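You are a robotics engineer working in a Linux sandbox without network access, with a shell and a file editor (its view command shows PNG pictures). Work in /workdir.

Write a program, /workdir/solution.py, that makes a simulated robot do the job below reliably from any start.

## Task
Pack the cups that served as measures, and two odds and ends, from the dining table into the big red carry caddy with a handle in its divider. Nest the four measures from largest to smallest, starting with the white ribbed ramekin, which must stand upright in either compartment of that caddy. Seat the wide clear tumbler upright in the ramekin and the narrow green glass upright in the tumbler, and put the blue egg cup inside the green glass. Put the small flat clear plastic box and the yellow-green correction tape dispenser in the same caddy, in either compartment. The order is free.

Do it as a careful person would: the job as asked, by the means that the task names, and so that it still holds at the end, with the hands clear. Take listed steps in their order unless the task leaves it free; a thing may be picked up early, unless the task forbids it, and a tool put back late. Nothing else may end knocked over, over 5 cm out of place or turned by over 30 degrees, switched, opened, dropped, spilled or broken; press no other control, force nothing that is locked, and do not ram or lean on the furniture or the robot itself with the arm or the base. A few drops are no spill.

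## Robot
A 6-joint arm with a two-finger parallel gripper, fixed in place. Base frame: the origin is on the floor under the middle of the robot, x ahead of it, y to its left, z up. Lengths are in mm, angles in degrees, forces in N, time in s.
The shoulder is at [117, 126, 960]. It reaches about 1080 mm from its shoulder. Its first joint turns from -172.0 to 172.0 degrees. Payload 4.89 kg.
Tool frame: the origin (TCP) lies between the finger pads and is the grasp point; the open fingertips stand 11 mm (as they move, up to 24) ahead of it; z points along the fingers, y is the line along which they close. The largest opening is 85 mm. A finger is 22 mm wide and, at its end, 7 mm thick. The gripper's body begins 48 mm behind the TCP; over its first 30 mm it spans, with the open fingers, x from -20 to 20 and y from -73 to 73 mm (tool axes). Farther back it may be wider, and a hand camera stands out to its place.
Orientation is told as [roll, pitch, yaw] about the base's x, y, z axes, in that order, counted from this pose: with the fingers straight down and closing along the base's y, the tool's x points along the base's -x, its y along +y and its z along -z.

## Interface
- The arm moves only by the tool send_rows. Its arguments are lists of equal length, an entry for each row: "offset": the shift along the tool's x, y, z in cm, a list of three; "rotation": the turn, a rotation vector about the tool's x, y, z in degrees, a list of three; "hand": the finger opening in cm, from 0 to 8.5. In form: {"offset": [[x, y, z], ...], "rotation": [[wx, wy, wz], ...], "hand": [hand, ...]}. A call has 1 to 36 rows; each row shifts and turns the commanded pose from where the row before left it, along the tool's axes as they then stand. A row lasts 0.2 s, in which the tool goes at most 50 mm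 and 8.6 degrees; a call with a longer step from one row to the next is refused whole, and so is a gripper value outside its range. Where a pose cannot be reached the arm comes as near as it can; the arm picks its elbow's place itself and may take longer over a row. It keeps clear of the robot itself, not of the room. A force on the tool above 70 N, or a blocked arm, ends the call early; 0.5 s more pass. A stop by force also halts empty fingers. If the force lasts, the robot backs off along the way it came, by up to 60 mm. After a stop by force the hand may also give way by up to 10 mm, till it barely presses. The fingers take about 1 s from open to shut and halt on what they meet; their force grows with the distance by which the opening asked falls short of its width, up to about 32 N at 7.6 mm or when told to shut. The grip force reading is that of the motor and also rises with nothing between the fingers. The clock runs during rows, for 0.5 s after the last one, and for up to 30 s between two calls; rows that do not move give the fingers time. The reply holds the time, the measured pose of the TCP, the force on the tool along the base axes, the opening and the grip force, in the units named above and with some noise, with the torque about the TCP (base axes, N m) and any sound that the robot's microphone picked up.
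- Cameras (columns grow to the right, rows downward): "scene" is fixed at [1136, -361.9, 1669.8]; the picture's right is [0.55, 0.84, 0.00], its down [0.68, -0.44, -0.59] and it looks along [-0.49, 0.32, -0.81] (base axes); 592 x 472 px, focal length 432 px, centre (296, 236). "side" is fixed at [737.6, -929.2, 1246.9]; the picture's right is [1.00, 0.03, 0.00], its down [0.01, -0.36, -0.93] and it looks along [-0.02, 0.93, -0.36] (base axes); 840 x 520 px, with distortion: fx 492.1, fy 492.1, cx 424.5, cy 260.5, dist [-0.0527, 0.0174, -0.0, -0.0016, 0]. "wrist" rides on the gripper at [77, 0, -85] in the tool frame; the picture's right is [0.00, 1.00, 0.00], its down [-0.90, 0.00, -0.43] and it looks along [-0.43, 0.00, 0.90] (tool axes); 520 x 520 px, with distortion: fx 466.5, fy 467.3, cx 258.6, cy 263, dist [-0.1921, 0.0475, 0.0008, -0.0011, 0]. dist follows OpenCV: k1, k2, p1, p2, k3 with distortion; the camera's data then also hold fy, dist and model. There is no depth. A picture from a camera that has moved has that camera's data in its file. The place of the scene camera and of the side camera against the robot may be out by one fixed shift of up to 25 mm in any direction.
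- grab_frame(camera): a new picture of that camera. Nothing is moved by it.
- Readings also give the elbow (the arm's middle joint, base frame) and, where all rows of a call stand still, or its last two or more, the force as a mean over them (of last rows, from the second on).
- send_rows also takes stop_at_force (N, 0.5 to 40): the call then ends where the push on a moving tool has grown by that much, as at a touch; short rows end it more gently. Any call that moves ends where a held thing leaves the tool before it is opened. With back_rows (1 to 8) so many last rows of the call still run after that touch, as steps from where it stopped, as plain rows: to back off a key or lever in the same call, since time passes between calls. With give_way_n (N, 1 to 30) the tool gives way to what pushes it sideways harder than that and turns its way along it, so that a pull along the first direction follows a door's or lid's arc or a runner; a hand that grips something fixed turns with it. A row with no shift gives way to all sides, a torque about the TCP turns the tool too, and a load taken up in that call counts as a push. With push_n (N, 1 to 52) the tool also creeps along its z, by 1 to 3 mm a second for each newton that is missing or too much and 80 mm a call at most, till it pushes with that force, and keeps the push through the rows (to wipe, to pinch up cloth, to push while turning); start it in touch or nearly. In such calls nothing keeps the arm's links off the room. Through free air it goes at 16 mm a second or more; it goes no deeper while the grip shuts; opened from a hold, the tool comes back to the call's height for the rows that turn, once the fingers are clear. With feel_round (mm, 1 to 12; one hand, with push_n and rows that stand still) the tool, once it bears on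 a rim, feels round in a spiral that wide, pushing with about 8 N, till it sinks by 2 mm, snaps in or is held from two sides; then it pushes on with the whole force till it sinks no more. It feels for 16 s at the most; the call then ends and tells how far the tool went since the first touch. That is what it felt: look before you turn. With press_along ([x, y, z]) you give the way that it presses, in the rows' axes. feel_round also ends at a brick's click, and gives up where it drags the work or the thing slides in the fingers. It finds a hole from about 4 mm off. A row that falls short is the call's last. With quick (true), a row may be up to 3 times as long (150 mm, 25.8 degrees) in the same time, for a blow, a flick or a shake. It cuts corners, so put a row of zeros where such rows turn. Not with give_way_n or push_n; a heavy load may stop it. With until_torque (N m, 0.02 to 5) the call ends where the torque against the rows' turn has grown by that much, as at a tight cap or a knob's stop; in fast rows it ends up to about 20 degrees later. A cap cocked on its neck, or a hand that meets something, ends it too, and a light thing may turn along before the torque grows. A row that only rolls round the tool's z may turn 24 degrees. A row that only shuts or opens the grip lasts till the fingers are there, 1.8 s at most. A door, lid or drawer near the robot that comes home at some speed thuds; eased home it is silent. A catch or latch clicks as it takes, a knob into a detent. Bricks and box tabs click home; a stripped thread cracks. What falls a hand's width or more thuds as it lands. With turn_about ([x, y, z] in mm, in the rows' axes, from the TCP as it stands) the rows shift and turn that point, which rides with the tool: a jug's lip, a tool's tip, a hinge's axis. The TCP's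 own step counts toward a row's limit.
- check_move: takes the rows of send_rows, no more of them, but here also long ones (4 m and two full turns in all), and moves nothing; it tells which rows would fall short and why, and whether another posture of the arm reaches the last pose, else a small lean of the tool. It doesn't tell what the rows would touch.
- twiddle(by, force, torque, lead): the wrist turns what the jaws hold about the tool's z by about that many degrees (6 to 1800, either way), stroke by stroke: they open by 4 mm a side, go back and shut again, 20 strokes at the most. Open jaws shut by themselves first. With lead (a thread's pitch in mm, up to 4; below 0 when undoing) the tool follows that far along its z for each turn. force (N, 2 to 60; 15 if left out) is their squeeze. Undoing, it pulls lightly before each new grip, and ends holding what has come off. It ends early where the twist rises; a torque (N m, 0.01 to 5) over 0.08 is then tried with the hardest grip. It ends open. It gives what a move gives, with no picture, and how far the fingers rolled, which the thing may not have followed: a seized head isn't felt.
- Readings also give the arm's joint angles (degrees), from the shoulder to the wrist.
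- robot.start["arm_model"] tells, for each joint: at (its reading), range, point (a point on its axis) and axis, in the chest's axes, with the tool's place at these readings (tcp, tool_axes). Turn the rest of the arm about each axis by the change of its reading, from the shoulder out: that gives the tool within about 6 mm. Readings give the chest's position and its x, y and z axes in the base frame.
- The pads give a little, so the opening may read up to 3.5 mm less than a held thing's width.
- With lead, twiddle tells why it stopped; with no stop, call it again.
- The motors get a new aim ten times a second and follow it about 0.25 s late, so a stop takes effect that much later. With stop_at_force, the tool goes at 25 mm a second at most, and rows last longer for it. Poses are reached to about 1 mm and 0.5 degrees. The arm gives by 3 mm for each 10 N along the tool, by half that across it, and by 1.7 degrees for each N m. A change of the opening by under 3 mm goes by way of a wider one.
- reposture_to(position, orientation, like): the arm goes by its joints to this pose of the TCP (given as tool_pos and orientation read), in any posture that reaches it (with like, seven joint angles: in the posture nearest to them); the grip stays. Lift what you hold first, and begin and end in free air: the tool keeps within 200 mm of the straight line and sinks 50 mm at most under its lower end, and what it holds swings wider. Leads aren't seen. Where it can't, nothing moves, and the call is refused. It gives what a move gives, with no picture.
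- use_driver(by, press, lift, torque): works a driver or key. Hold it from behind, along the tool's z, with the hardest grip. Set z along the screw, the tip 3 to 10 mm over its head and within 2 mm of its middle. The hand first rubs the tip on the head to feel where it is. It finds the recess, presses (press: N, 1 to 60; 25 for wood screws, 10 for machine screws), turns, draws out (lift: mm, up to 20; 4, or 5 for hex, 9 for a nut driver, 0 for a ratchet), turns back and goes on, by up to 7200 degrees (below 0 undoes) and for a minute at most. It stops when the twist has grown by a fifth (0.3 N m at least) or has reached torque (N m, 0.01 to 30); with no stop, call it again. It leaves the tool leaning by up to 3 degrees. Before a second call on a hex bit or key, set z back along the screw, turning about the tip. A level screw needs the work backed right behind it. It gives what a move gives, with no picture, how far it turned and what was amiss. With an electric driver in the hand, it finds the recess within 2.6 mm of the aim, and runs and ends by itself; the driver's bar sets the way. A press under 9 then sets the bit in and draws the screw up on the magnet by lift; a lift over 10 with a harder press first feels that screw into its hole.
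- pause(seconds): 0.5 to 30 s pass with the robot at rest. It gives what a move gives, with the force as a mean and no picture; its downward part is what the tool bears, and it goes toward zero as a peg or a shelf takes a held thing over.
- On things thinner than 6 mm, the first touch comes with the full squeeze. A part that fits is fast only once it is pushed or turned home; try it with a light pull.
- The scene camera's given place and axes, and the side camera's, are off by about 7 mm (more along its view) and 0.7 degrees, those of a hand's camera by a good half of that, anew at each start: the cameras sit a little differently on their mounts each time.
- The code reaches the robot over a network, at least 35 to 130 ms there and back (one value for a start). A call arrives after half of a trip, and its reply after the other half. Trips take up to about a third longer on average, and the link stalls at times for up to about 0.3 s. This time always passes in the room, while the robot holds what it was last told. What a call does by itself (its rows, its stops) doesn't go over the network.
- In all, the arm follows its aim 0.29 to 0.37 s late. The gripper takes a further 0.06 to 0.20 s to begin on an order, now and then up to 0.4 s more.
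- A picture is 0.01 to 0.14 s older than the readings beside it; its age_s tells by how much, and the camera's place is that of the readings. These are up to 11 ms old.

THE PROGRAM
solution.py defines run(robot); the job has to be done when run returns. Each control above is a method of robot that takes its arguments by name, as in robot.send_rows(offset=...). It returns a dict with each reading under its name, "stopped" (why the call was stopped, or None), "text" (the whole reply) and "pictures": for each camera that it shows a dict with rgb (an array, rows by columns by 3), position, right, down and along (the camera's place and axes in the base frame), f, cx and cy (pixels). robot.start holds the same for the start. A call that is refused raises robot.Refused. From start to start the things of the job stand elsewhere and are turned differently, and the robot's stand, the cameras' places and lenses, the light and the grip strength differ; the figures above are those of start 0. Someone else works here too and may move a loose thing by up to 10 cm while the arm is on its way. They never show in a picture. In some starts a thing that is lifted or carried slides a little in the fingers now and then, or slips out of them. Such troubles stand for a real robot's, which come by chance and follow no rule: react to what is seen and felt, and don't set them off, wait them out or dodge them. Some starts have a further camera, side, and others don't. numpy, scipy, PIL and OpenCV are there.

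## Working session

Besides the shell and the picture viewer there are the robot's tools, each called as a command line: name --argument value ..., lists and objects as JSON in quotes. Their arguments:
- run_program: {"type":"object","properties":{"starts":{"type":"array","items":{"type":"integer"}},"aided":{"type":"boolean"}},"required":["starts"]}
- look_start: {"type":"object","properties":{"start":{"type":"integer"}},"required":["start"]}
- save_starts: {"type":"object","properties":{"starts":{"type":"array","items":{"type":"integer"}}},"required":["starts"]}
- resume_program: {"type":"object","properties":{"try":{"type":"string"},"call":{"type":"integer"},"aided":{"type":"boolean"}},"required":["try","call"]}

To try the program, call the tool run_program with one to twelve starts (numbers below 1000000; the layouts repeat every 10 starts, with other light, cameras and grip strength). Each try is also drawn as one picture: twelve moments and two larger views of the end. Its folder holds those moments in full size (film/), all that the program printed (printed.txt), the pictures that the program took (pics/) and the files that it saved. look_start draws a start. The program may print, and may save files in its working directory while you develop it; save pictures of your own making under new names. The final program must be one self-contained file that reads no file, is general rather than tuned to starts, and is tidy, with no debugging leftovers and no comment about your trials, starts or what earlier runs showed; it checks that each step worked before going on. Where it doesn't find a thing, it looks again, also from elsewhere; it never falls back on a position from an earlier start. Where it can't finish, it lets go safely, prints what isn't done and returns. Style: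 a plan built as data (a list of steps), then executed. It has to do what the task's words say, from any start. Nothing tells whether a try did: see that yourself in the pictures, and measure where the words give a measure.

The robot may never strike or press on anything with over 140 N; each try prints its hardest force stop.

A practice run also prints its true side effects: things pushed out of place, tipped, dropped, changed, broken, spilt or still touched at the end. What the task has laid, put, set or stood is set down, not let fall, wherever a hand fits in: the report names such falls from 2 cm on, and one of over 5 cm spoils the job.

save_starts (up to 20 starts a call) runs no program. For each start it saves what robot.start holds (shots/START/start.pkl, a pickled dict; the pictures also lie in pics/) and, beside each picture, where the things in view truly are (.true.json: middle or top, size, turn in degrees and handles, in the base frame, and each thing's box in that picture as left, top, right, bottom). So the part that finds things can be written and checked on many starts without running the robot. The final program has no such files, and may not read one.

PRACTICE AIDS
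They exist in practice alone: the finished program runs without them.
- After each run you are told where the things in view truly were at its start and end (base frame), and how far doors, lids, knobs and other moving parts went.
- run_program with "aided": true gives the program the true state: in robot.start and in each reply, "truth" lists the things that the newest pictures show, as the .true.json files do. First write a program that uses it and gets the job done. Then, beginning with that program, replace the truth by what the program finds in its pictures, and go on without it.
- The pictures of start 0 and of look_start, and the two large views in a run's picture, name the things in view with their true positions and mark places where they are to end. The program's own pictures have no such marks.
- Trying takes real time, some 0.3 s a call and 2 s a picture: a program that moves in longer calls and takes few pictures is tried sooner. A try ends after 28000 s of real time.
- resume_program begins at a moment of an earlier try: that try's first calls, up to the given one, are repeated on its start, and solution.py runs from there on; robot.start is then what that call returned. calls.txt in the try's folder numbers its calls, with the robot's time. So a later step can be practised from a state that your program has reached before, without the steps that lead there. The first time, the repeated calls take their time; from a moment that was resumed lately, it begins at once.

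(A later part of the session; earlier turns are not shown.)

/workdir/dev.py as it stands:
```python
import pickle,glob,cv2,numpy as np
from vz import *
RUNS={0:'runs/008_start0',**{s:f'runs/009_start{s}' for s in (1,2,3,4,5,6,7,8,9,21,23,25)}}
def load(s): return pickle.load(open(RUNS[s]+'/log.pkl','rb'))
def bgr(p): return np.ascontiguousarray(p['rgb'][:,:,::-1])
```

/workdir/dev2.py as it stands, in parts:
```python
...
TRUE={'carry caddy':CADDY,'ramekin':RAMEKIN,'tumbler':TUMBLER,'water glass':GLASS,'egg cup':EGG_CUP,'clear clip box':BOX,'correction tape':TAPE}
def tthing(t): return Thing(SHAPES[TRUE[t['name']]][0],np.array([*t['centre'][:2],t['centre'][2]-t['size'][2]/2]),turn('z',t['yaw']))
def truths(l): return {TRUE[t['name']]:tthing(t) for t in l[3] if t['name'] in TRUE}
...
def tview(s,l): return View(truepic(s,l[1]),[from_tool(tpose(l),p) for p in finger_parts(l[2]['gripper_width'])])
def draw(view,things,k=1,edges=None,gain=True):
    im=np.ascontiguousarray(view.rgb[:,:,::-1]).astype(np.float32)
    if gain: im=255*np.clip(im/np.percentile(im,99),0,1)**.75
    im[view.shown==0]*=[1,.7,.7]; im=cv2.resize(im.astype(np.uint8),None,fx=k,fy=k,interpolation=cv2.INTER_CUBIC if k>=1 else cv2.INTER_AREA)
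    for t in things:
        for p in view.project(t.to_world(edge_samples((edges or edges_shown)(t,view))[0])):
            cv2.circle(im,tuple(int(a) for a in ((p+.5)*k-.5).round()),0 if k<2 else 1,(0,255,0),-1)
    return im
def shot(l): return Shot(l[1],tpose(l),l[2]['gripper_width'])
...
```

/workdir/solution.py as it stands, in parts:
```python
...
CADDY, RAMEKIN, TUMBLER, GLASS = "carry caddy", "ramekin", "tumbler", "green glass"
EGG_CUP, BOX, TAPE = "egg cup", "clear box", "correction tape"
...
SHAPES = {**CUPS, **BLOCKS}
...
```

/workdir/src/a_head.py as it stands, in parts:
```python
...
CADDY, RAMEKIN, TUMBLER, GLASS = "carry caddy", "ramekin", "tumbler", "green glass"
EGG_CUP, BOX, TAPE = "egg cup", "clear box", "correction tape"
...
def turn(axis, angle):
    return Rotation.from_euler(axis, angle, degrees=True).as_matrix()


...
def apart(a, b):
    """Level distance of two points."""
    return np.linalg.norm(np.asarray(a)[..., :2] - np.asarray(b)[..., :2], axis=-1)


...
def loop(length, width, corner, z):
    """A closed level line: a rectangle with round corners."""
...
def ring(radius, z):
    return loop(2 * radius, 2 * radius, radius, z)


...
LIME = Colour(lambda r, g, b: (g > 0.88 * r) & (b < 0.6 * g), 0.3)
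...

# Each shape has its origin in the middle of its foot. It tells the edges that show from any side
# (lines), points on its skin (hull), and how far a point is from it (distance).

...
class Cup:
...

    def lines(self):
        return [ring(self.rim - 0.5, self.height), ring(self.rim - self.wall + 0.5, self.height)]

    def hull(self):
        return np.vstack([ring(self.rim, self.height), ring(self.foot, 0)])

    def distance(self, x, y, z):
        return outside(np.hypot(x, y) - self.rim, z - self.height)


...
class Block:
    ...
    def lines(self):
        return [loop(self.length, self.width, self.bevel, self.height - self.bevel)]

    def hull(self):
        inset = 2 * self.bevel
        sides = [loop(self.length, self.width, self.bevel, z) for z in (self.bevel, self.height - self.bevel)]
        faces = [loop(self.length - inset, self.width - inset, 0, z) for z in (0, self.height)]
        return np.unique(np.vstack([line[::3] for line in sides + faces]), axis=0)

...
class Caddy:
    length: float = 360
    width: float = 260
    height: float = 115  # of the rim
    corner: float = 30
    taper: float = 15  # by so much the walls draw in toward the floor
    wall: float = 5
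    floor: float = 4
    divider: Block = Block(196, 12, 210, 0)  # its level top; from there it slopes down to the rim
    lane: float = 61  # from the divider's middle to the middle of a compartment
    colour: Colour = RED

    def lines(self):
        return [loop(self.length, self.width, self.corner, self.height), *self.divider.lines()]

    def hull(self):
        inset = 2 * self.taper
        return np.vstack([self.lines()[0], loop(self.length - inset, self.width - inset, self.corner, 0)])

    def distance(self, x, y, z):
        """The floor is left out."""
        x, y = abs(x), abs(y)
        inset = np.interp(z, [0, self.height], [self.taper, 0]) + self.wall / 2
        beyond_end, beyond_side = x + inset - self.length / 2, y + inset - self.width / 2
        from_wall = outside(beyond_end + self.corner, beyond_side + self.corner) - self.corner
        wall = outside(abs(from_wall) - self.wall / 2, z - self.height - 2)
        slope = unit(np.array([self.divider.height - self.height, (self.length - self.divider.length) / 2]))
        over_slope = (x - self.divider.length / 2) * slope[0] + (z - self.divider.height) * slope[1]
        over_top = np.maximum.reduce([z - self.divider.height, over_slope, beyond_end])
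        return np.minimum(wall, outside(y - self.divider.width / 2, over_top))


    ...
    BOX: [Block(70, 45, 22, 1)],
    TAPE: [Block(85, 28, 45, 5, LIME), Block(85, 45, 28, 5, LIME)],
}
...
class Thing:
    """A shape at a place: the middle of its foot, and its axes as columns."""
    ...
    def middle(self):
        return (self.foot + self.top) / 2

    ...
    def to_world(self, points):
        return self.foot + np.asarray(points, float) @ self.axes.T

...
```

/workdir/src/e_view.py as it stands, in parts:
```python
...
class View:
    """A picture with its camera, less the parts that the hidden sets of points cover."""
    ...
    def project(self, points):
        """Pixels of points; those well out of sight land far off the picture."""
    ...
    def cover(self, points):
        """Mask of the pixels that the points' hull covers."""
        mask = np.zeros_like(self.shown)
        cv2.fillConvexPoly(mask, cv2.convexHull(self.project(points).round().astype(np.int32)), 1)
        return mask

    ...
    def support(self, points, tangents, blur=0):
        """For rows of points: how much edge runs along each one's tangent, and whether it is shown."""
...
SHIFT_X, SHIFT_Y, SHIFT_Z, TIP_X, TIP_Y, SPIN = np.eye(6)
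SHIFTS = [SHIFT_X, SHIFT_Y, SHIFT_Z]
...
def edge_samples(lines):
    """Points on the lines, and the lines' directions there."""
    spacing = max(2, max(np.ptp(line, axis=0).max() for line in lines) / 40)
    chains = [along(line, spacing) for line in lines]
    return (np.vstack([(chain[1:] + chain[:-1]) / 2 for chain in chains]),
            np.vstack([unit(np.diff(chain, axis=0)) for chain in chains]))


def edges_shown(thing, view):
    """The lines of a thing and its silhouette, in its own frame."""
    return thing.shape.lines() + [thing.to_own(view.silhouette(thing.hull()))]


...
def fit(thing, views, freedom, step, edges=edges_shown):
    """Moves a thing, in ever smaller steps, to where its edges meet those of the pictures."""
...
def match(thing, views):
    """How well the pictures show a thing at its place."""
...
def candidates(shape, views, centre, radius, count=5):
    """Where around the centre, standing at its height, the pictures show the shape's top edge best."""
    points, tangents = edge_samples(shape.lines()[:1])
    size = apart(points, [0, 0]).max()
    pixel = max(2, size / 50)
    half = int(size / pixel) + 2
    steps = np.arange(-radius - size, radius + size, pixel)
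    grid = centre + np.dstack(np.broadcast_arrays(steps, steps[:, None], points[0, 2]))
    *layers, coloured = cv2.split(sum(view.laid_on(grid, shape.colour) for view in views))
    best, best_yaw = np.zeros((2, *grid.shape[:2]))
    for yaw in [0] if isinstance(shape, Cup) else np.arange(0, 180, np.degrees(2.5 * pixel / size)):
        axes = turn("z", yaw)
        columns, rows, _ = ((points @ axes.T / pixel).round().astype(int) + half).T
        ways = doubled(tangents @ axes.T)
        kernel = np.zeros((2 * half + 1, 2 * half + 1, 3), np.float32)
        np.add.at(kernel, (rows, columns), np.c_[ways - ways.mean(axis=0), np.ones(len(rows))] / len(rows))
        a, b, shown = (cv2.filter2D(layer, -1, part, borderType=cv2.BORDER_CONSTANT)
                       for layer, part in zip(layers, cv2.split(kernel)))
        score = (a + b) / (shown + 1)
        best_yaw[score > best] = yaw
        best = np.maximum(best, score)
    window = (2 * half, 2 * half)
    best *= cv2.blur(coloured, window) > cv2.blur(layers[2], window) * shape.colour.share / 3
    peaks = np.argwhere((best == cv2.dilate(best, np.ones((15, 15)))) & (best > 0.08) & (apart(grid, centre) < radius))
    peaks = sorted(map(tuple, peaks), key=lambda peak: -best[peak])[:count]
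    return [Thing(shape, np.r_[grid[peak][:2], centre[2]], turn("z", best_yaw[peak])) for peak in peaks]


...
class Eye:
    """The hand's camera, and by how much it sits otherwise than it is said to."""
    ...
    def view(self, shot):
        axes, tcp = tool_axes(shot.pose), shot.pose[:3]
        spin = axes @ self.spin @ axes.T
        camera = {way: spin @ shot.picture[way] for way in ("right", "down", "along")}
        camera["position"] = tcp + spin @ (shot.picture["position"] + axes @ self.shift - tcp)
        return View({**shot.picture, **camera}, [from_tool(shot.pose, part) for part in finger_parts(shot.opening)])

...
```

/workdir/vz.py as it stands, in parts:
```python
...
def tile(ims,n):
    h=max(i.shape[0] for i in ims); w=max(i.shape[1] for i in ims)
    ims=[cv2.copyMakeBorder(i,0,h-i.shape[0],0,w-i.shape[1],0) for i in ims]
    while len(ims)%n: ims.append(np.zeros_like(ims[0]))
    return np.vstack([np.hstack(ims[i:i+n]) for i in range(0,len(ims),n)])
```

```bash
cd /workdir; cat > t_cad.py <<'EOF'
from dev2 import *
ins=np.arange(-3,16,1.); zs=np.arange(100,121,2.); A=np.zeros((len(zs),len(ins),2)); zd=np.arange(202,216,2.); wd=np.arange(3,9.); B=np.zeros((len(zd),len(wd),2))
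ims=[]; tapes=[]
for s in RUNS:
    L=load(s); T=truths(L[0]); c=T[CADDY]; c.foot[2]=770
    for l in L:
        if l[0].startswith('survey') or l[0].endswith('done'):
            v=tview(s,l)
            for i,z in enumerate(zs):
                for j,d in enumerate(ins):
                    p,t=edge_samples([loop(360-2*d,260-2*d,32-d,z)]); A[i,j]+=v.support(c.to_world(p)[None],(t@c.axes.T)[None])[:,0].sum(1)
            for i,z in enumerate(zd):
                for j,d in enumerate(wd):
                    p,t=edge_samples([loop(196,2*d,0,z)]); B[i,j]+=v.support(c.to_world(p)[None],(t@c.axes.T)[None])[:,0].sum(1)
            if s==3 and l[0] in('survey0','survey1','ramekin done'): ims.append(draw(v,[c],1.3))
        if s in (4,6,8) and l[0] in('survey3','correction tape look','correction tape hover') and TAPE in truths(l):
            v=tview(s,l); t=truths(l)[TAPE]; q=(v.project(t.middle[None])[0]*3).astype(int); im=cv2.copyMakeBorder(draw(v,[t],3),400,400,400,400,0); r=200 if 'hover' not in l[0] else 400
            tapes.append(cv2.resize(im[q[1]+400-r:q[1]+400+r,q[0]+400-r:q[0]+400+r],(400,400),interpolation=cv2.INTER_AREA))
print('   ',ins); [print(z,(a[:,0]/a[:,1]*100).round()) for z,a in zip(zs,A)]
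print('   ',wd); [print(z,(a[:,0]/a[:,1]*100).round()) for z,a in zip(zd,B)]
cv2.imwrite('v/a.png',np.vstack([cv2.resize(tile(ims,3),(2000,667)),tile(tapes[:10],5)]))
EOF
python3 t_cad.py
```

```text
    [-3. -2. -1.  0.  1.  2.  3.  4.  5.  6.  7.  8.  9. 10. 11. 12. 13. 14. 15.]
100.0 [47. 47. 46. 47. 48. 49. 49. 48. 46. 43. 40. 40. 41. 43. 43. 40. 34. 28. 24.]
102.0 [49. 49. 48. 48. 50. 51. 52. 51. 48. 44. 42. 41. 43. 44. 43. 38. 31. 26. 22.]
104.0 [51. 52. 52. 51. 52. 53. 54. 54. 51. 46. 43. 43. 45. 45. 42. 35. 28. 24. 21.]
106.0 [52. 54. 56. 56. 56. 56. 57. 57. 53. 48. 45. 45. 46. 45. 40. 32. 26. 23. 19.]
108.0 [52. 56. 60. 61. 60. 59. 60. 60. 56. 51. 48. 48. 47. 43. 36. 28. 24. 21. 18.]
110.0 [52. 58. 64. 65. 64. 63. 63. 62. 59. 56. 54. 52. 48. 41. 31. 25. 21. 18. 16.]
112.0 [51. 59. 66. 68. 68. 67. 66. 64. 63. 62. 61. 56. 48. 37. 28. 22. 18. 16. 15.]
114.0 [48. 59. 67. 70. 70. 68. 66. 65. 67. 69. 67. 60. 48. 35. 26. 20. 17. 15. 14.]
116.0 [43. 57. 67. 72. 72. 67. 64. 65. 71. 75. 72. 62. 48. 35. 26. 20. 17. 15. 13.]
118.0 [37. 51. 65. 72. 72. 67. 62. 65. 74. 78. 74. 63. 47. 34. 27. 22. 19. 16. 14.]
120.0 [32. 45. 59. 68. 70. 66. 63. 66. 74. 77. 72. 60. 46. 35. 29. 25. 22. 19. 16.]
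    [3. 4. 5. 6. 7. 8.]
202.0 [42. 39. 35. 31. 33. 35.]
204.0 [43. 41. 37. 34. 37. 38.]
206.0 [43. 48. 48. 47. 46. 41.]
208.0 [44. 57. 63. 60. 52. 41.]
210.0 [43. 59. 69. 65. 53. 38.]
212.0 [42. 53. 61. 57. 45. 34.]
214.0 [45. 47. 48. 44. 37. 31.]
```

View /workdir/v/a.png

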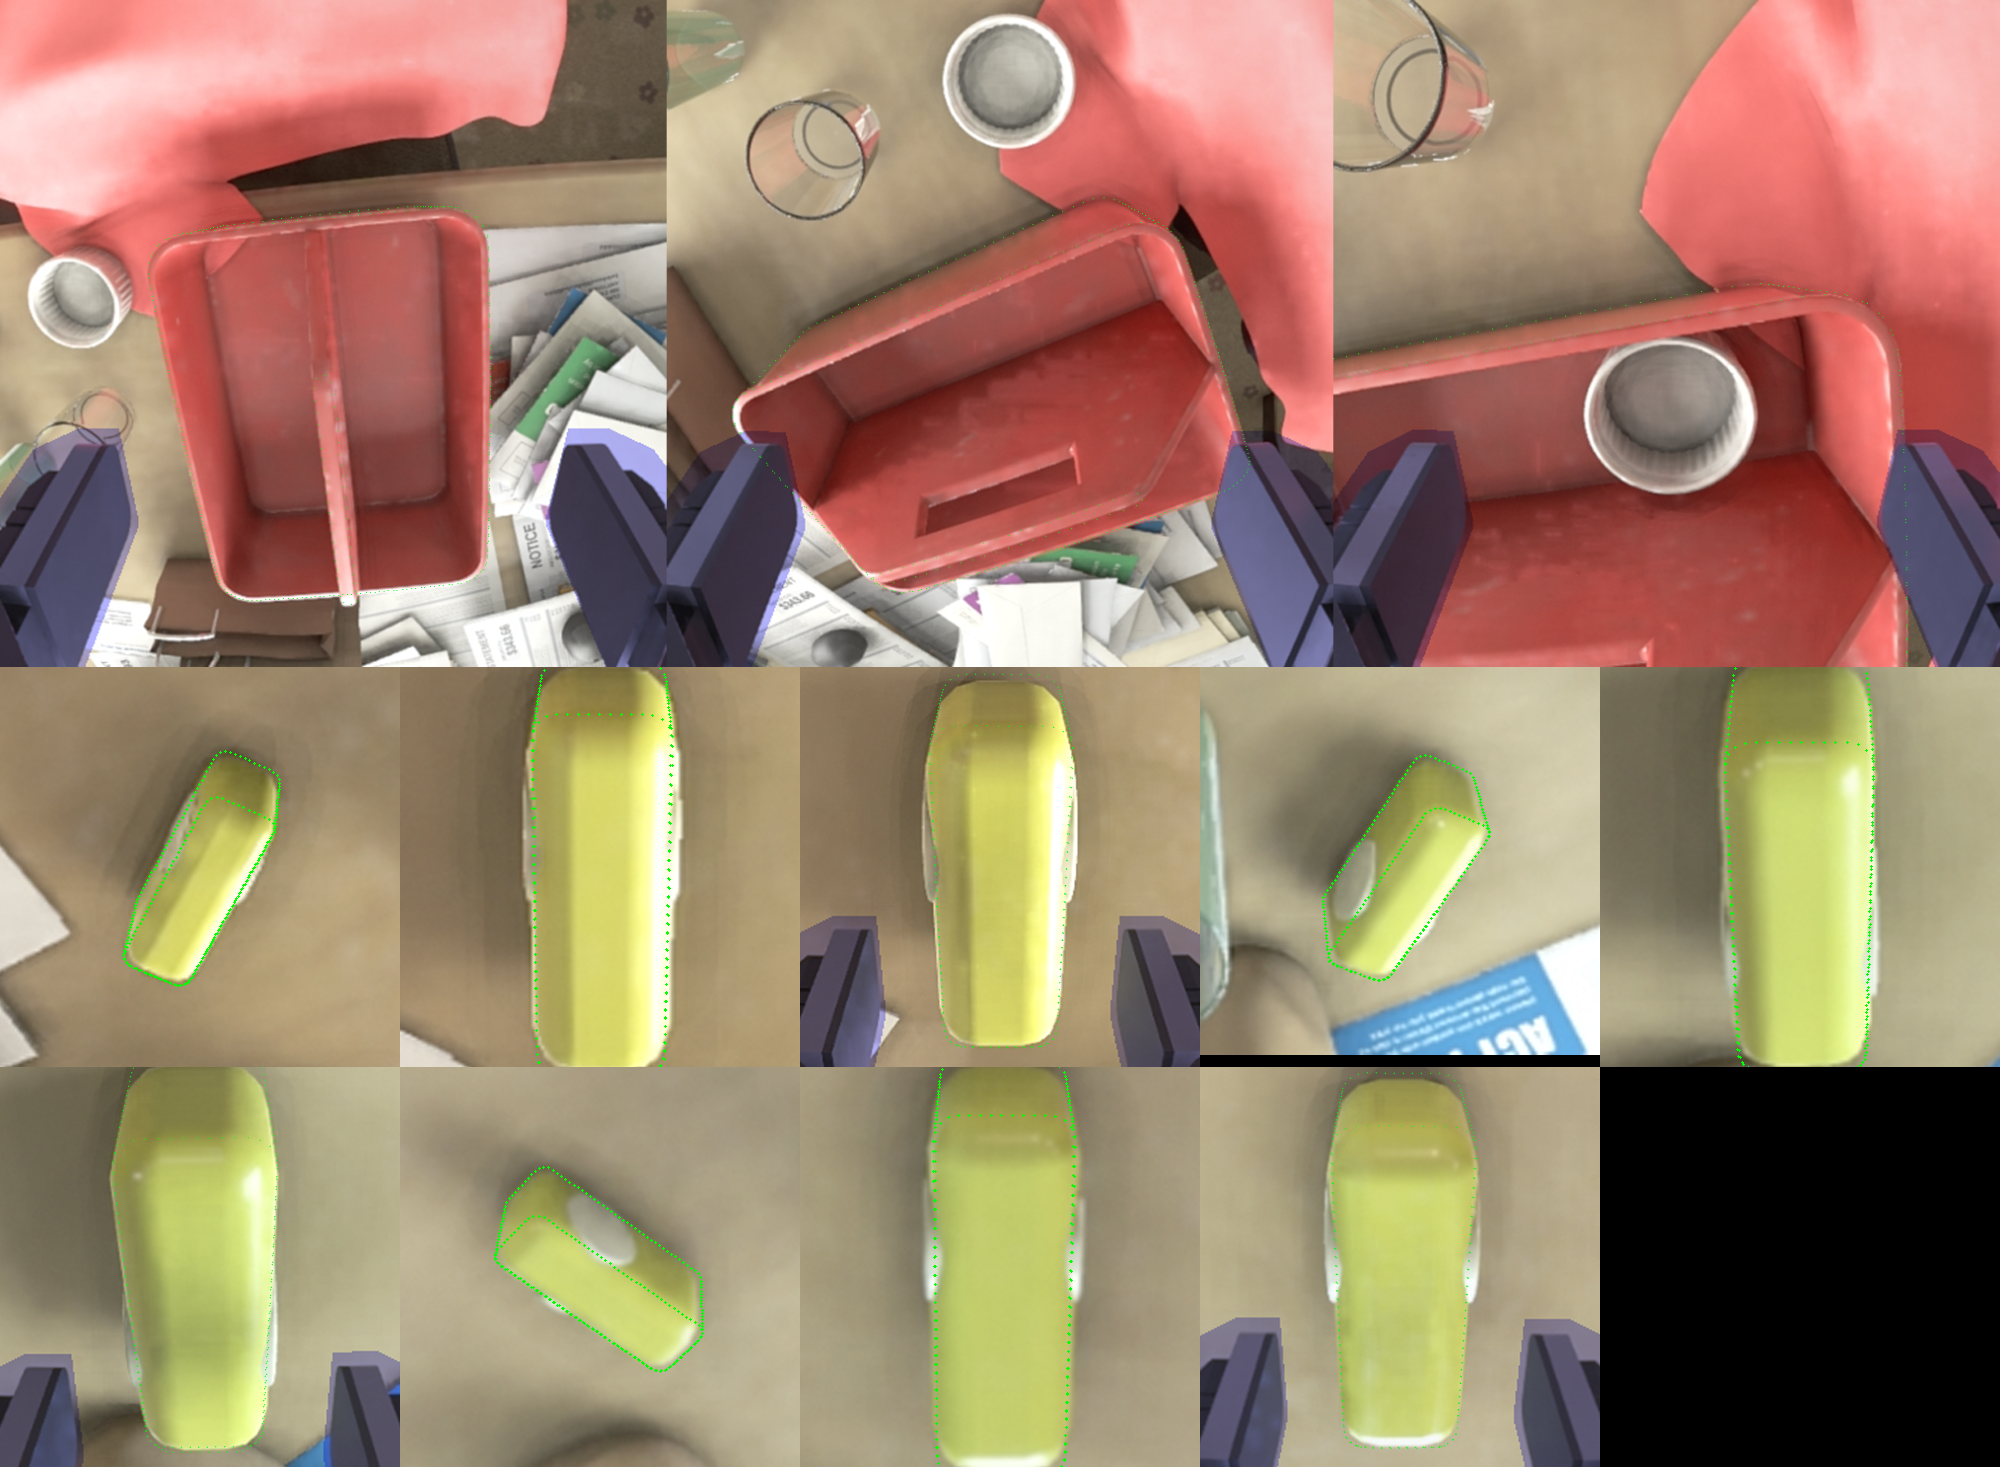

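```bash
cd /workdir; python3 - <<'EOF'
s=open('src/a_head.py').read()
s=s.replace('''# Each shape has its origin in the middle of its foot. It tells the edges that show from any side
# (lines), points on its skin (hull), and how far a point is from it (distance).''','''# Each shape has its origin in the middle of its foot. It tells its outline from above, its sharp
# edges that show from any side, points on its hull, and how far a point is from it.''')
s=s.replace('''    def lines(self):
        return [ring(self.rim - 0.5, self.height), ring(self.rim - self.wall + 0.5, self.height)]
''','''    def outline(self):
        return ring(self.rim - 0.5, self.height)

    def edges(self):
        return [self.outline(), ring(self.rim - self.wall + 0.5, self.height)]
''')
s=s.replace('''    def lines(self):
        return [loop(self.length, self.width, self.bevel, self.height - self.bevel)]
''','''    def outline(self):
        return loop(self.length, self.width, self.bevel, self.height - self.bevel)

    def edges(self):
        return [self.outline()] if self.bevel < 2 else []
''')
s=s.replace('''    def lines(self):
        return [loop(self.length, self.width, self.corner, self.height), *self.divider.lines()]
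''','''    def outline(self, inset=0.5, drop=0):
        return loop(self.length - 2 * inset, self.width - 2 * inset, self.corner, self.height - drop)

    def edges(self):
        return [self.outline(), self.outline(self.wall), self.divider.outline()]
''')
s=s.replace('''        inset = 2 * self.taper
        return np.vstack([self.lines()[0], loop(self.length - inset, self.width - inset, self.corner, 0)])''','''        return np.vstack([self.outline(), self.outline(self.taper, self.height)])''')
s=s.replace("height: float = 115","height: float = 118").replace("wall: float = 5\n","wall: float = 6\n").replace("Block(196, 12, 210, 0)","Block(196, 11, 210, 0)").replace("z - self.height - 2)","z - self.height)")
s=s.replace("Block(85, 28, 45, 5, LIME), Block(85, 45, 28, 5, LIME)","Block(85, 28, 45, 7, LIME), Block(85, 45, 28, 7, LIME)")
open('src/a_head.py','w').write(s)
s=open('src/e_view.py').read()
s=s.replace("thing.shape.lines() +","thing.shape.edges() +").replace("edge_samples(shape.lines()[:1])","edge_samples([shape.outline()])")
open('src/e_view.py','w').write(s)
EOF
cat > t_near.py <<'EOF'
from dev2 import *
cal=pickle.load(open('cal_own.pkl','rb')); R={}
HOST={TUMBLER:RAMEKIN,GLASS:TUMBLER,EGG_CUP:GLASS}
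rng=np.random.default_rng(0)
def jig(t,a,y=0): return Thing(t.shape,t.foot+rng.uniform(-1,1,3)*a,turn('z',t.yaw+rng.uniform(-y,y)))
for s in RUNS:
    L=load(s); eye=Eye(None); eye.shift,eye.spin=cal[s]; cad=truths(L[0])[CADDY]
    for l in L:
        n,_,tag=l[0].rpartition(' '); T=truths(l)
        if n not in T: continue
        raw=[t for t in l[3] if TRUE.get(t['name'])==n][0]
        if tag in('look','hover','done'):
            v=[eye.view(shot(l))]; f=fit(jig(T[n],[4,4,0],4),v,SHIFTS[:2],4); m=match(f,v)
            R.setdefault((n,tag),[]).append([s,*m,*(f.middle-T[n].middle),0 if n in(RAMEKIN,TUMBLER,GLASS,EGG_CUP) else (f.yaw-T[n].yaw+90)%180-90])
        if tag in('lift','above','touch') and l[2]['gripper_width']>3:
            v=[eye.view(shot(l))]; f=fit(jig(T[n],[2,2,12],2),v,SHIFTS,8); f=fit(f,v,SHIFTS+[TIP_X,TIP_Y],2); m=match(f,v)
            R.setdefault((n,tag),[]).append([s,*m,*(f.middle-T[n].middle),f.tilt-raw['tilt']])
        if tag=='above':
            h=T.get(HOST.get(n,CADDY),cad); v=[eye.view(shot(l))]
            if n not in(TUMBLER,GLASS): v[0].shown&=1-cv2.dilate(v[0].cover(T[n].hull()),np.ones((9,9)))
            f=fit(jig(h,[2,2,0]),v,SHIFTS[:2],2); m=match(f,v)
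            R.setdefault((n,'host'),[]).append([s,*m,*(f.middle-h.middle),0])
for (n,tag),r in R.items():
    r=np.array(r); e=np.abs(r[:,4:]); w=np.argmax(e[:,:3].max(1))
    print(f'{n:16}{tag:6} n{len(r)} score {r[:,1].min():.2f}({r[np.argmin(r[:,1]),0]:.0f})/{np.median(r[:,1]):.2f} shown {r[:,2].min():.2f} col {r[:,3].min():.1f} mean',r[:,4:].mean(0).round(1),'p80',np.percentile(e,80,axis=0).round(1),'max',e.max(0).round(1),int(r[w,0]))
EOF
time python3 t_near.py
```

```text
ramekin         look   n14 score 0.71(25)/0.74 shown 1.00 col 2.7 mean [-0.3 -0.3  0.   0. ] p80 [1.1 0.7 0.  0. ] max [1.7 0.9 0.  0. ] 6
ramekin         hover  n14 score 0.57(9)/0.63 shown 0.88 col 2.6 mean [-0.4 -0.9  0.   0. ] p80 [0.6 1.3 0.  0. ] max [0.8 1.4 0.  0. ] 5
ramekin         lift   n14 score 0.45(9)/0.53 shown 0.33 col 1.8 mean [-0.   1.1 -3.8  1.1] p80 [1.1 2.4 6.  1.6] max [1.4 3.3 7.3 1.9] 4
ramekin         above  n13 score 0.46(0)/0.53 shown 0.28 col 3.0 mean [ 0.5 -0.8 -0.5  0.9] p80 [1.2 1.3 2.1 1.4] max [1.4 2.2 4.5 2.3] 23
ramekin         host   n13 score 0.17(9)/0.22 shown 0.15 col 2.5 mean [-0.1  0.7  0.   0. ] p80 [2.6 1.  0.  0. ] max [3.1 1.9 0.  0. ] 8
ramekin         touch  n13 score 0.00(5)/0.09 shown 0.24 col 0.0 mean [ -0.7 -16.1   3.9   6.8] p80 [12.1 21.5 22.6 11.1] max [18.6 24.1 28.8 15.5] 1
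ramekin         done   n13 score 0.70(4)/0.74 shown 1.00 col 1.3 mean [ 1. -0.  0.  0.] p80 [1.5 1.  0.  0. ] max [2.  1.7 0.  0. ] 21
tumbler         look   n16 score 0.60(23)/0.71 shown 1.00 col 2.0 mean [-1.4 -0.2  0.   0. ] p80 [1.8 0.8 0.  0. ] max [2.1 1.3 0.  0. ] 25
tumbler         hover  n16 score 0.62(2)/0.72 shown 0.41 col 2.0 mean [-0.7 -0.2  0.   0. ] p80 [1.  0.8 0.  0. ] max [1.6 1.  0.  0. ] 2
tumbler         lift   n15 score 0.65(23)/0.70 shown 0.51 col 2.0 mean [-0.7 -0.  -0.1  0.3] p80 [1.  0.6 0.7 0.4] max [1.6 1.  2.1 0.7] 5
tumbler         above  n13 score 0.56(23)/0.62 shown 0.49 col 2.0 mean [ 0.3 -0.2 -0.3  0.4] p80 [0.9 1.3 1.  0.5] max [4.3 2.8 2.4 2.2] 23
tumbler         host   n13 score 0.48(1)/0.54 shown 1.00 col 1.0 mean [1.2 1.  0.  0. ] p80 [1.6 1.4 0.  0. ] max [1.9 1.8 0.  0. ] 21
tumbler         touch  n13 score 0.41(7)/0.50 shown 0.51 col 2.0 mean [ 0.3  2.4 -1.1  1.4] p80 [1.  3.5 1.8 1.8] max [2.5 6.7 2.9 3.9] 9
tumbler         done   n13 score 0.54(4)/0.64 shown 1.00 col 2.0 mean [-0.4 -0.5  0.   0. ] p80 [0.8 1.  0.  0. ] max [1.7 1.3 0.  0. ] 3
green glass     look   n14 score 0.59(2)/0.69 shown 1.00 col 2.5 mean [-0.1  0.   0.   0. ] p80 [0.7 0.5 0.  0. ] max [1.  0.8 0.  0. ] 8
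green glass     hover  n14 score 0.58(2)/0.71 shown 0.40 col 2.5 mean [-0.1 -0.1  0.   0. ] p80 [0.6 0.5 0.  0. ] max [0.8 0.8 0.  0. ] 5
green glass     lift   n13 score 0.55(7)/0.65 shown 0.61 col 3.0 mean [ 0.8  0.2 -0.2  0.5] p80 [1.1 0.7 0.7 0.7] max [2.1 1.  1.1 1.7] 9
green glass     above  n13 score 0.46(7)/0.61 shown 0.48 col 1.8 mean [0.4 0.3 0.6 0.2] p80 [0.8 0.5 1.2 0.6] max [ 1.1  1.8 12.   0.9] 0
green glass     host   n13 score 0.18(2)/0.41 shown 0.65 col 2.0 mean [-0.7 -1.7  0.   0. ] p80 [1.1 2.3 0.  0. ] max [4.  7.3 0.  0. ] 6
green glass     touch  n13 score 0.51(6)/0.55 shown 0.40 col 1.0 mean [-0.8 -1.5  2.1  0.9] p80 [2.  2.9 1.6 1.4] max [ 3.8 11.  17.4  1.7] 6
green glass     done   n13 score 0.52(5)/0.57 shown 1.00 col 1.3 mean [0.1 0.5 0.  0. ] p80 [0.6 0.9 0.  0. ] max [1.  1.6 0.  0. ] 2
egg cup         look   n13 score 0.71(4)/0.74 shown 1.00 col 3.1 mean [0.3 0.1 0.  0. ] p80 [0.6 0.5 0.  0. ] max [1.1 0.7 0.  0. ] 7
egg cup         hover  n13 score 0.67(1)/0.70 shown 0.74 col 5.1 mean [ 0.6 -0.1  0.   0. ] p80 [0.8 0.4 0.  0. ] max [1.1 0.5 0.  0. ] 21
egg cup         lift   n13 score 0.34(5)/0.42 shown 0.24 col 2.4 mean [ 2.8  0.1 -1.3  0.6] p80 [2.5 1.  2.8 0.7] max [12.7  1.5  7.1  2.9] 5
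egg cup         above  n13 score 0.35(8)/0.40 shown 0.32 col 14.0 mean [-0.7 -1.3 -2.1  0.5] p80 [1.  1.8 2.6 1.2] max [3.1 2.4 3.4 1.9] 4
egg cup         host   n13 score 0.52(25)/0.63 shown 0.72 col 2.7 mean [-0.1 -0.5  0.   0. ] p80 [0.8 1.1 0.  0. ] max [1.  1.7 0.  0. ] 3
egg cup         touch  n13 score 0.00(5)/0.05 shown 0.21 col 0.0 mean [-15.  -40.4 -27.7   7.9] p80 [20.6 64.1 54.5 12.6] max [44.1 69.9 66.3 19.7] 0
egg cup         done   n13 score 0.16(2)/0.31 shown 1.00 col 0.0 mean [ 0.7 -0.1  0.   0. ] p80 [1.7 1.4 0.  0. ] max [5.6 1.9 0.  0. ] 25
clear box       look   n13 score 0.49(25)/0.57 shown 1.00 col 2.0 mean [ 0.3  0.4  0.  -0. ] p80 [0.7 1.  0.  0.2] max [1.2 1.3 0.  0.5] 25
clear box       hover  n13 score 0.61(1)/0.66 shown 1.00 col 2.0 mean [0.8 0.2 0.  0.1] p80 [1.  0.9 0.  0.2] max [1.3 1.1 0.  0.4] 0
clear box       lift   n13 score 0.36(9)/0.59 shown 0.68 col 2.0 mean [ 1.7 -0.5 -5.   1.2] p80 [9.  0.8 7.5 1.7] max [15.2  9.6 29.7  1.8] 25
clear box       above  n13 score 0.40(6)/0.71 shown 0.67 col 2.0 mean [-0.1  1.5 -1.3  0.2] p80 [0.8 1.3 0.6 0.6] max [ 2.1 11.7 14.6  1.3] 6
clear box       host   n13 score 0.30(3)/0.36 shown 0.29 col 2.4 mean [-1.4  0.2  0.   0. ] p80 [1.9 0.8 0.  0. ] max [2.5 1.7 0.  0. ] 8
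clear box       touch  n13 score -0.07(8)/-0.00 shown 0.19 col 2.0 mean [ -3.6 -11.6  25.5   9.2] p80 [ 6.3 38.  51.9 10.9] max [36.3 51.2 62.9 20.9] 21
clear box       done   n13 score 0.55(1)/0.72 shown 1.00 col 2.0 mean [0.  1.2 0.  0.1] p80 [0.6 2.2 0.  0.2] max [1.1 2.6 0.  0.6] 6
correction tape look   n13 score 0.62(7)/0.70 shown 0.80 col 2.0 mean [ 0.7  0.1  0.  -0. ] p80 [1.  0.8 0.  1. ] max [1.9 1.  0.  1.2] 7
correction tape hover  n13 score 0.64(23)/0.71 shown 1.00 col 2.0 mean [ 0.6  0.1  0.  -0. ] p80 [1.2 1.  0.  0.7] max [1.6 1.4 0.  1. ] 7
correction tape lift   n13 score 0.32(3)/0.59 shown 0.55 col 2.0 mean [ 2.4 -0.4 -2.1  0.3] p80 [2.5 2.5 2.2 5.2] max [13.5  4.7 25.7 22.7] 3
correction tape above  n11 score 0.24(6)/0.66 shown 0.55 col 2.6 mean [ 3.1  2.9 -3.1  2.7] p80 [2.4 1.  3.2 3.6] max [28.4 18.5 29.9  6.5] 21
correction tape host   n11 score 0.00(6)/0.15 shown 0.08 col 1.8 mean [-0.9  0.2  0.   0. ] p80 [5.  1.7 0.  0. ] max [6.3 5.9 0.  0. ] 21
correction tape touch  n11 score -0.05(8)/0.02 shown 0.08 col 0.0 mean [ 3.1  0.8 25.2  8.5] p80 [ 8.  14.  41.8 10.9] max [14.1 44.1 50.3 19.7] 3
correction tape done   n11 score 0.47(1)/0.54 shown 1.00 col 1.3 mean [1.5 9.9 0.  0.4] p80 [ 2.3 16.9  0.   2.7] max [10.  17.   0.   3.1] 7
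real	1m20.758s
user	1m16.254s
sys	0m3.310s
```

```bash
cd /workdir; cat > t_scene.py <<'EOF'
from dev2 import *
import json,os
for s in range(20):
    st=pickle.load(open(f'shots/{s}/start.pkl','rb')); tj=[f for f in glob.glob(f'shots/{s}/**/*scene*.true.json',recursive=True)][0]; J=json.load(open(tj)); J=J if isinstance(J,list) else J.get('things',J)
    T={TRUE[t['name']]:tthing(t) for t in J if t['name'] in TRUE}; v=[View(st['pictures']['scene'])]; t0=time.time()
    def best(n,c,r,k):
        F=[fit(c,v,SHIFTS[:2],3) for c in candidates(SHAPES[n][0],v,c,r,k)]; M=[match(f,v) for f in F]
        return sorted([(m.score,f) for f,m in zip(F,M) if m.colour>=1 and m.shown>.7],key=lambda x:-x[0])
    B=best(CADDY,np.array([500,0,760.]),750,4); out=f'{s} caddy '+' '.join(f'{m:.2f}:{apart(f.foot,T[CADDY].foot):.0f}' for m,f in B[:2])
    for n in list(SHAPES)[1:]:
        C=best(n,np.r_[B[0][1].foot[:2],770],650,5); out+=f' |{n[:4]} '+' '.join(f'{m:.2f}:{apart(f.foot,T[n].foot) if n in T else -1:.0f}' for m,f in C[:2])
    print(out,f'{time.time()-t0:.0f}s')
EOF
python3 t_scene.py
```

```text
0 caddy 0.53:29 0.30:48 |rame 0.68:26 0.51:6 |tumb 0.56:136 0.51:18 |gree 0.50:16 0.38:240 |egg  0.54:24 0.08:598 |clea 0.59:25 0.30:510 |corr 0.60:19 7s
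1 caddy 0.47:38 |rame 0.64:25 0.44:724 |tumb 0.51:138 0.49:19 |gree 0.53:17 0.36:288 |egg  0.55:20 0.01:612 |clea 0.44:18 0.31:486 |corr 0.58:17 7s
2 caddy 0.55:18 0.27:52 |rame 0.71:13 0.50:109 |tumb 0.61:122 0.55:8 |gree 0.43:192 0.41:7 |egg  0.55:11 0.20:33 |clea 0.57:12 0.40:623 |corr 0.65:8 7s
3 caddy 0.50:23 0.19:79 |rame 0.65:16 0.27:630 |tumb 0.50:148 0.48:13 |gree 0.43:20 0.28:231 |egg  0.63:16 0.21:368 |clea 0.39:17 0.31:406 |corr 0.53:21 0.24:11 7s
4 caddy 0.60:12 0.26:93 |rame 0.71:12 0.55:21 |tumb 0.61:121 0.54:97 |gree 0.55:10 0.26:635 |egg  0.57:12 |clea 0.68:13 0.43:401 |corr 0.71:11 -0.06:28 6s
5 caddy 0.58:17 |rame 0.73:15 0.51:20 |tumb 0.62:123 0.53:12 |gree 0.50:12 0.34:191 |egg  0.42:15 0.26:365 |clea 0.55:16 0.42:612 |corr 0.65:10 6s
6 caddy 0.52:21 0.39:30 |rame 0.69:10 0.51:115 |tumb 0.62:118 0.56:6 |gree 0.55:4 0.44:213 |egg  0.59:7 0.17:587 |clea 0.52:8 0.30:633 |corr 0.61:3 6s
7 caddy 0.55:17 0.21:46 |rame 0.66:11 0.37:703 |tumb 0.56:130 0.40:7 |gree 0.49:5 0.32:277 |egg  0.58:11 |clea 0.44:12 0.33:425 |corr 0.52:6 0.11:711 6s
8 caddy 0.55:30 0.37:49 |rame 0.67:26 0.51:17 |tumb 0.58:139 0.48:117 |gree 0.36:20 0.20:541 |egg  0.55:24 |clea 0.55:24 0.36:612 |corr 0.62:19 6s
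9 caddy 0.48:35 0.18:50 |rame 0.65:23 0.47:727 |tumb 0.53:18 0.52:132 |gree 0.49:15 0.42:211 |egg  0.61:19 0.20:20 |clea 0.43:18 0.27:620 |corr 0.61:15 7s
10 caddy 0.53:12 0.38:33 |rame 0.66:2 0.44:118 |tumb 0.55:110 0.50:4 |gree 0.51:4 0.37:292 |egg  0.52:1 0.19:41 |clea 0.54:3 0.43:631 |corr 0.61:4 7s
11 caddy 0.44:38 |rame 0.65:27 0.42:14 |tumb 0.57:21 0.51:141 |gree 0.58:17 0.36:285 |egg  0.66:24 0.13:25 |clea 0.52:23 0.33:609 |corr 0.63:17 0.09:27 7s
12 caddy 0.33:19 |rame 0.64:13 0.44:19 |tumb 0.48:8 0.46:84 |gree 0.55:1 0.37:262 |egg  0.41:12 0.34:9 |clea 0.55:14 0.43:859 |corr 0.66:3 6s
13 caddy 0.38:11 0.18:67 |rame 0.67:13 0.41:119 |tumb 0.55:115 0.49:11 |gree 0.59:15 0.28:207 |egg  0.50:17 0.21:411 |clea 0.48:20 0.26:439 |corr 0.57:14 0.55:14 6s
14 caddy 0.55:14 |rame 0.71:9 0.44:721 |tumb 0.61:108 0.52:14 |gree 0.46:12 0.43:205 |egg  0.60:10 0.14:573 |clea 0.57:10 0.31:477 |corr 0.67:13 0.02:50 6s
15 caddy 0.43:53 0.12:103 |rame 0.64:32 0.27:777 |tumb 0.54:146 0.34:26 |gree 0.36:30 0.35:283 |egg  0.56:23 0.28:22 |clea 0.39:288 0.32:16 |corr 0.46:25 6s
16 caddy 0.45:39 0.19:51 |rame 0.66:17 0.39:743 |tumb 0.58:18 0.55:135 |gree 0.32:269 0.24:750 |egg  0.62:12 0.31:395 |clea 0.50:9 0.37:448 |corr 0.44:19 0.31:7 6s
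17 caddy 0.60:1 0.22:85 |rame 0.66:8 0.37:697 |tumb 0.55:129 0.45:11 |gree 0.46:8 0.33:277 |egg  0.57:10 0.12:381 |clea 0.45:11 0.31:551 |corr 0.54:12 0.06:40 6s
18 caddy 0.64:16 0.21:86 |rame 0.71:12 0.46:139 |tumb 0.61:109 0.52:12 |gree 0.52:12 0.43:165 |egg  0.66:10 0.09:723 |clea 0.48:8 0.33:398 |corr 0.58:11 0.13:27 6s
19 caddy 0.56:17 0.29:67 |rame 0.66:15 0.45:105 |tumb 0.52:10 0.50:127 |gree 0.58:10 0.38:212 |egg  0.58:16 0.15:692 |clea 0.51:18 0.41:617 |corr 0.63:10 0.10:31 7s
```

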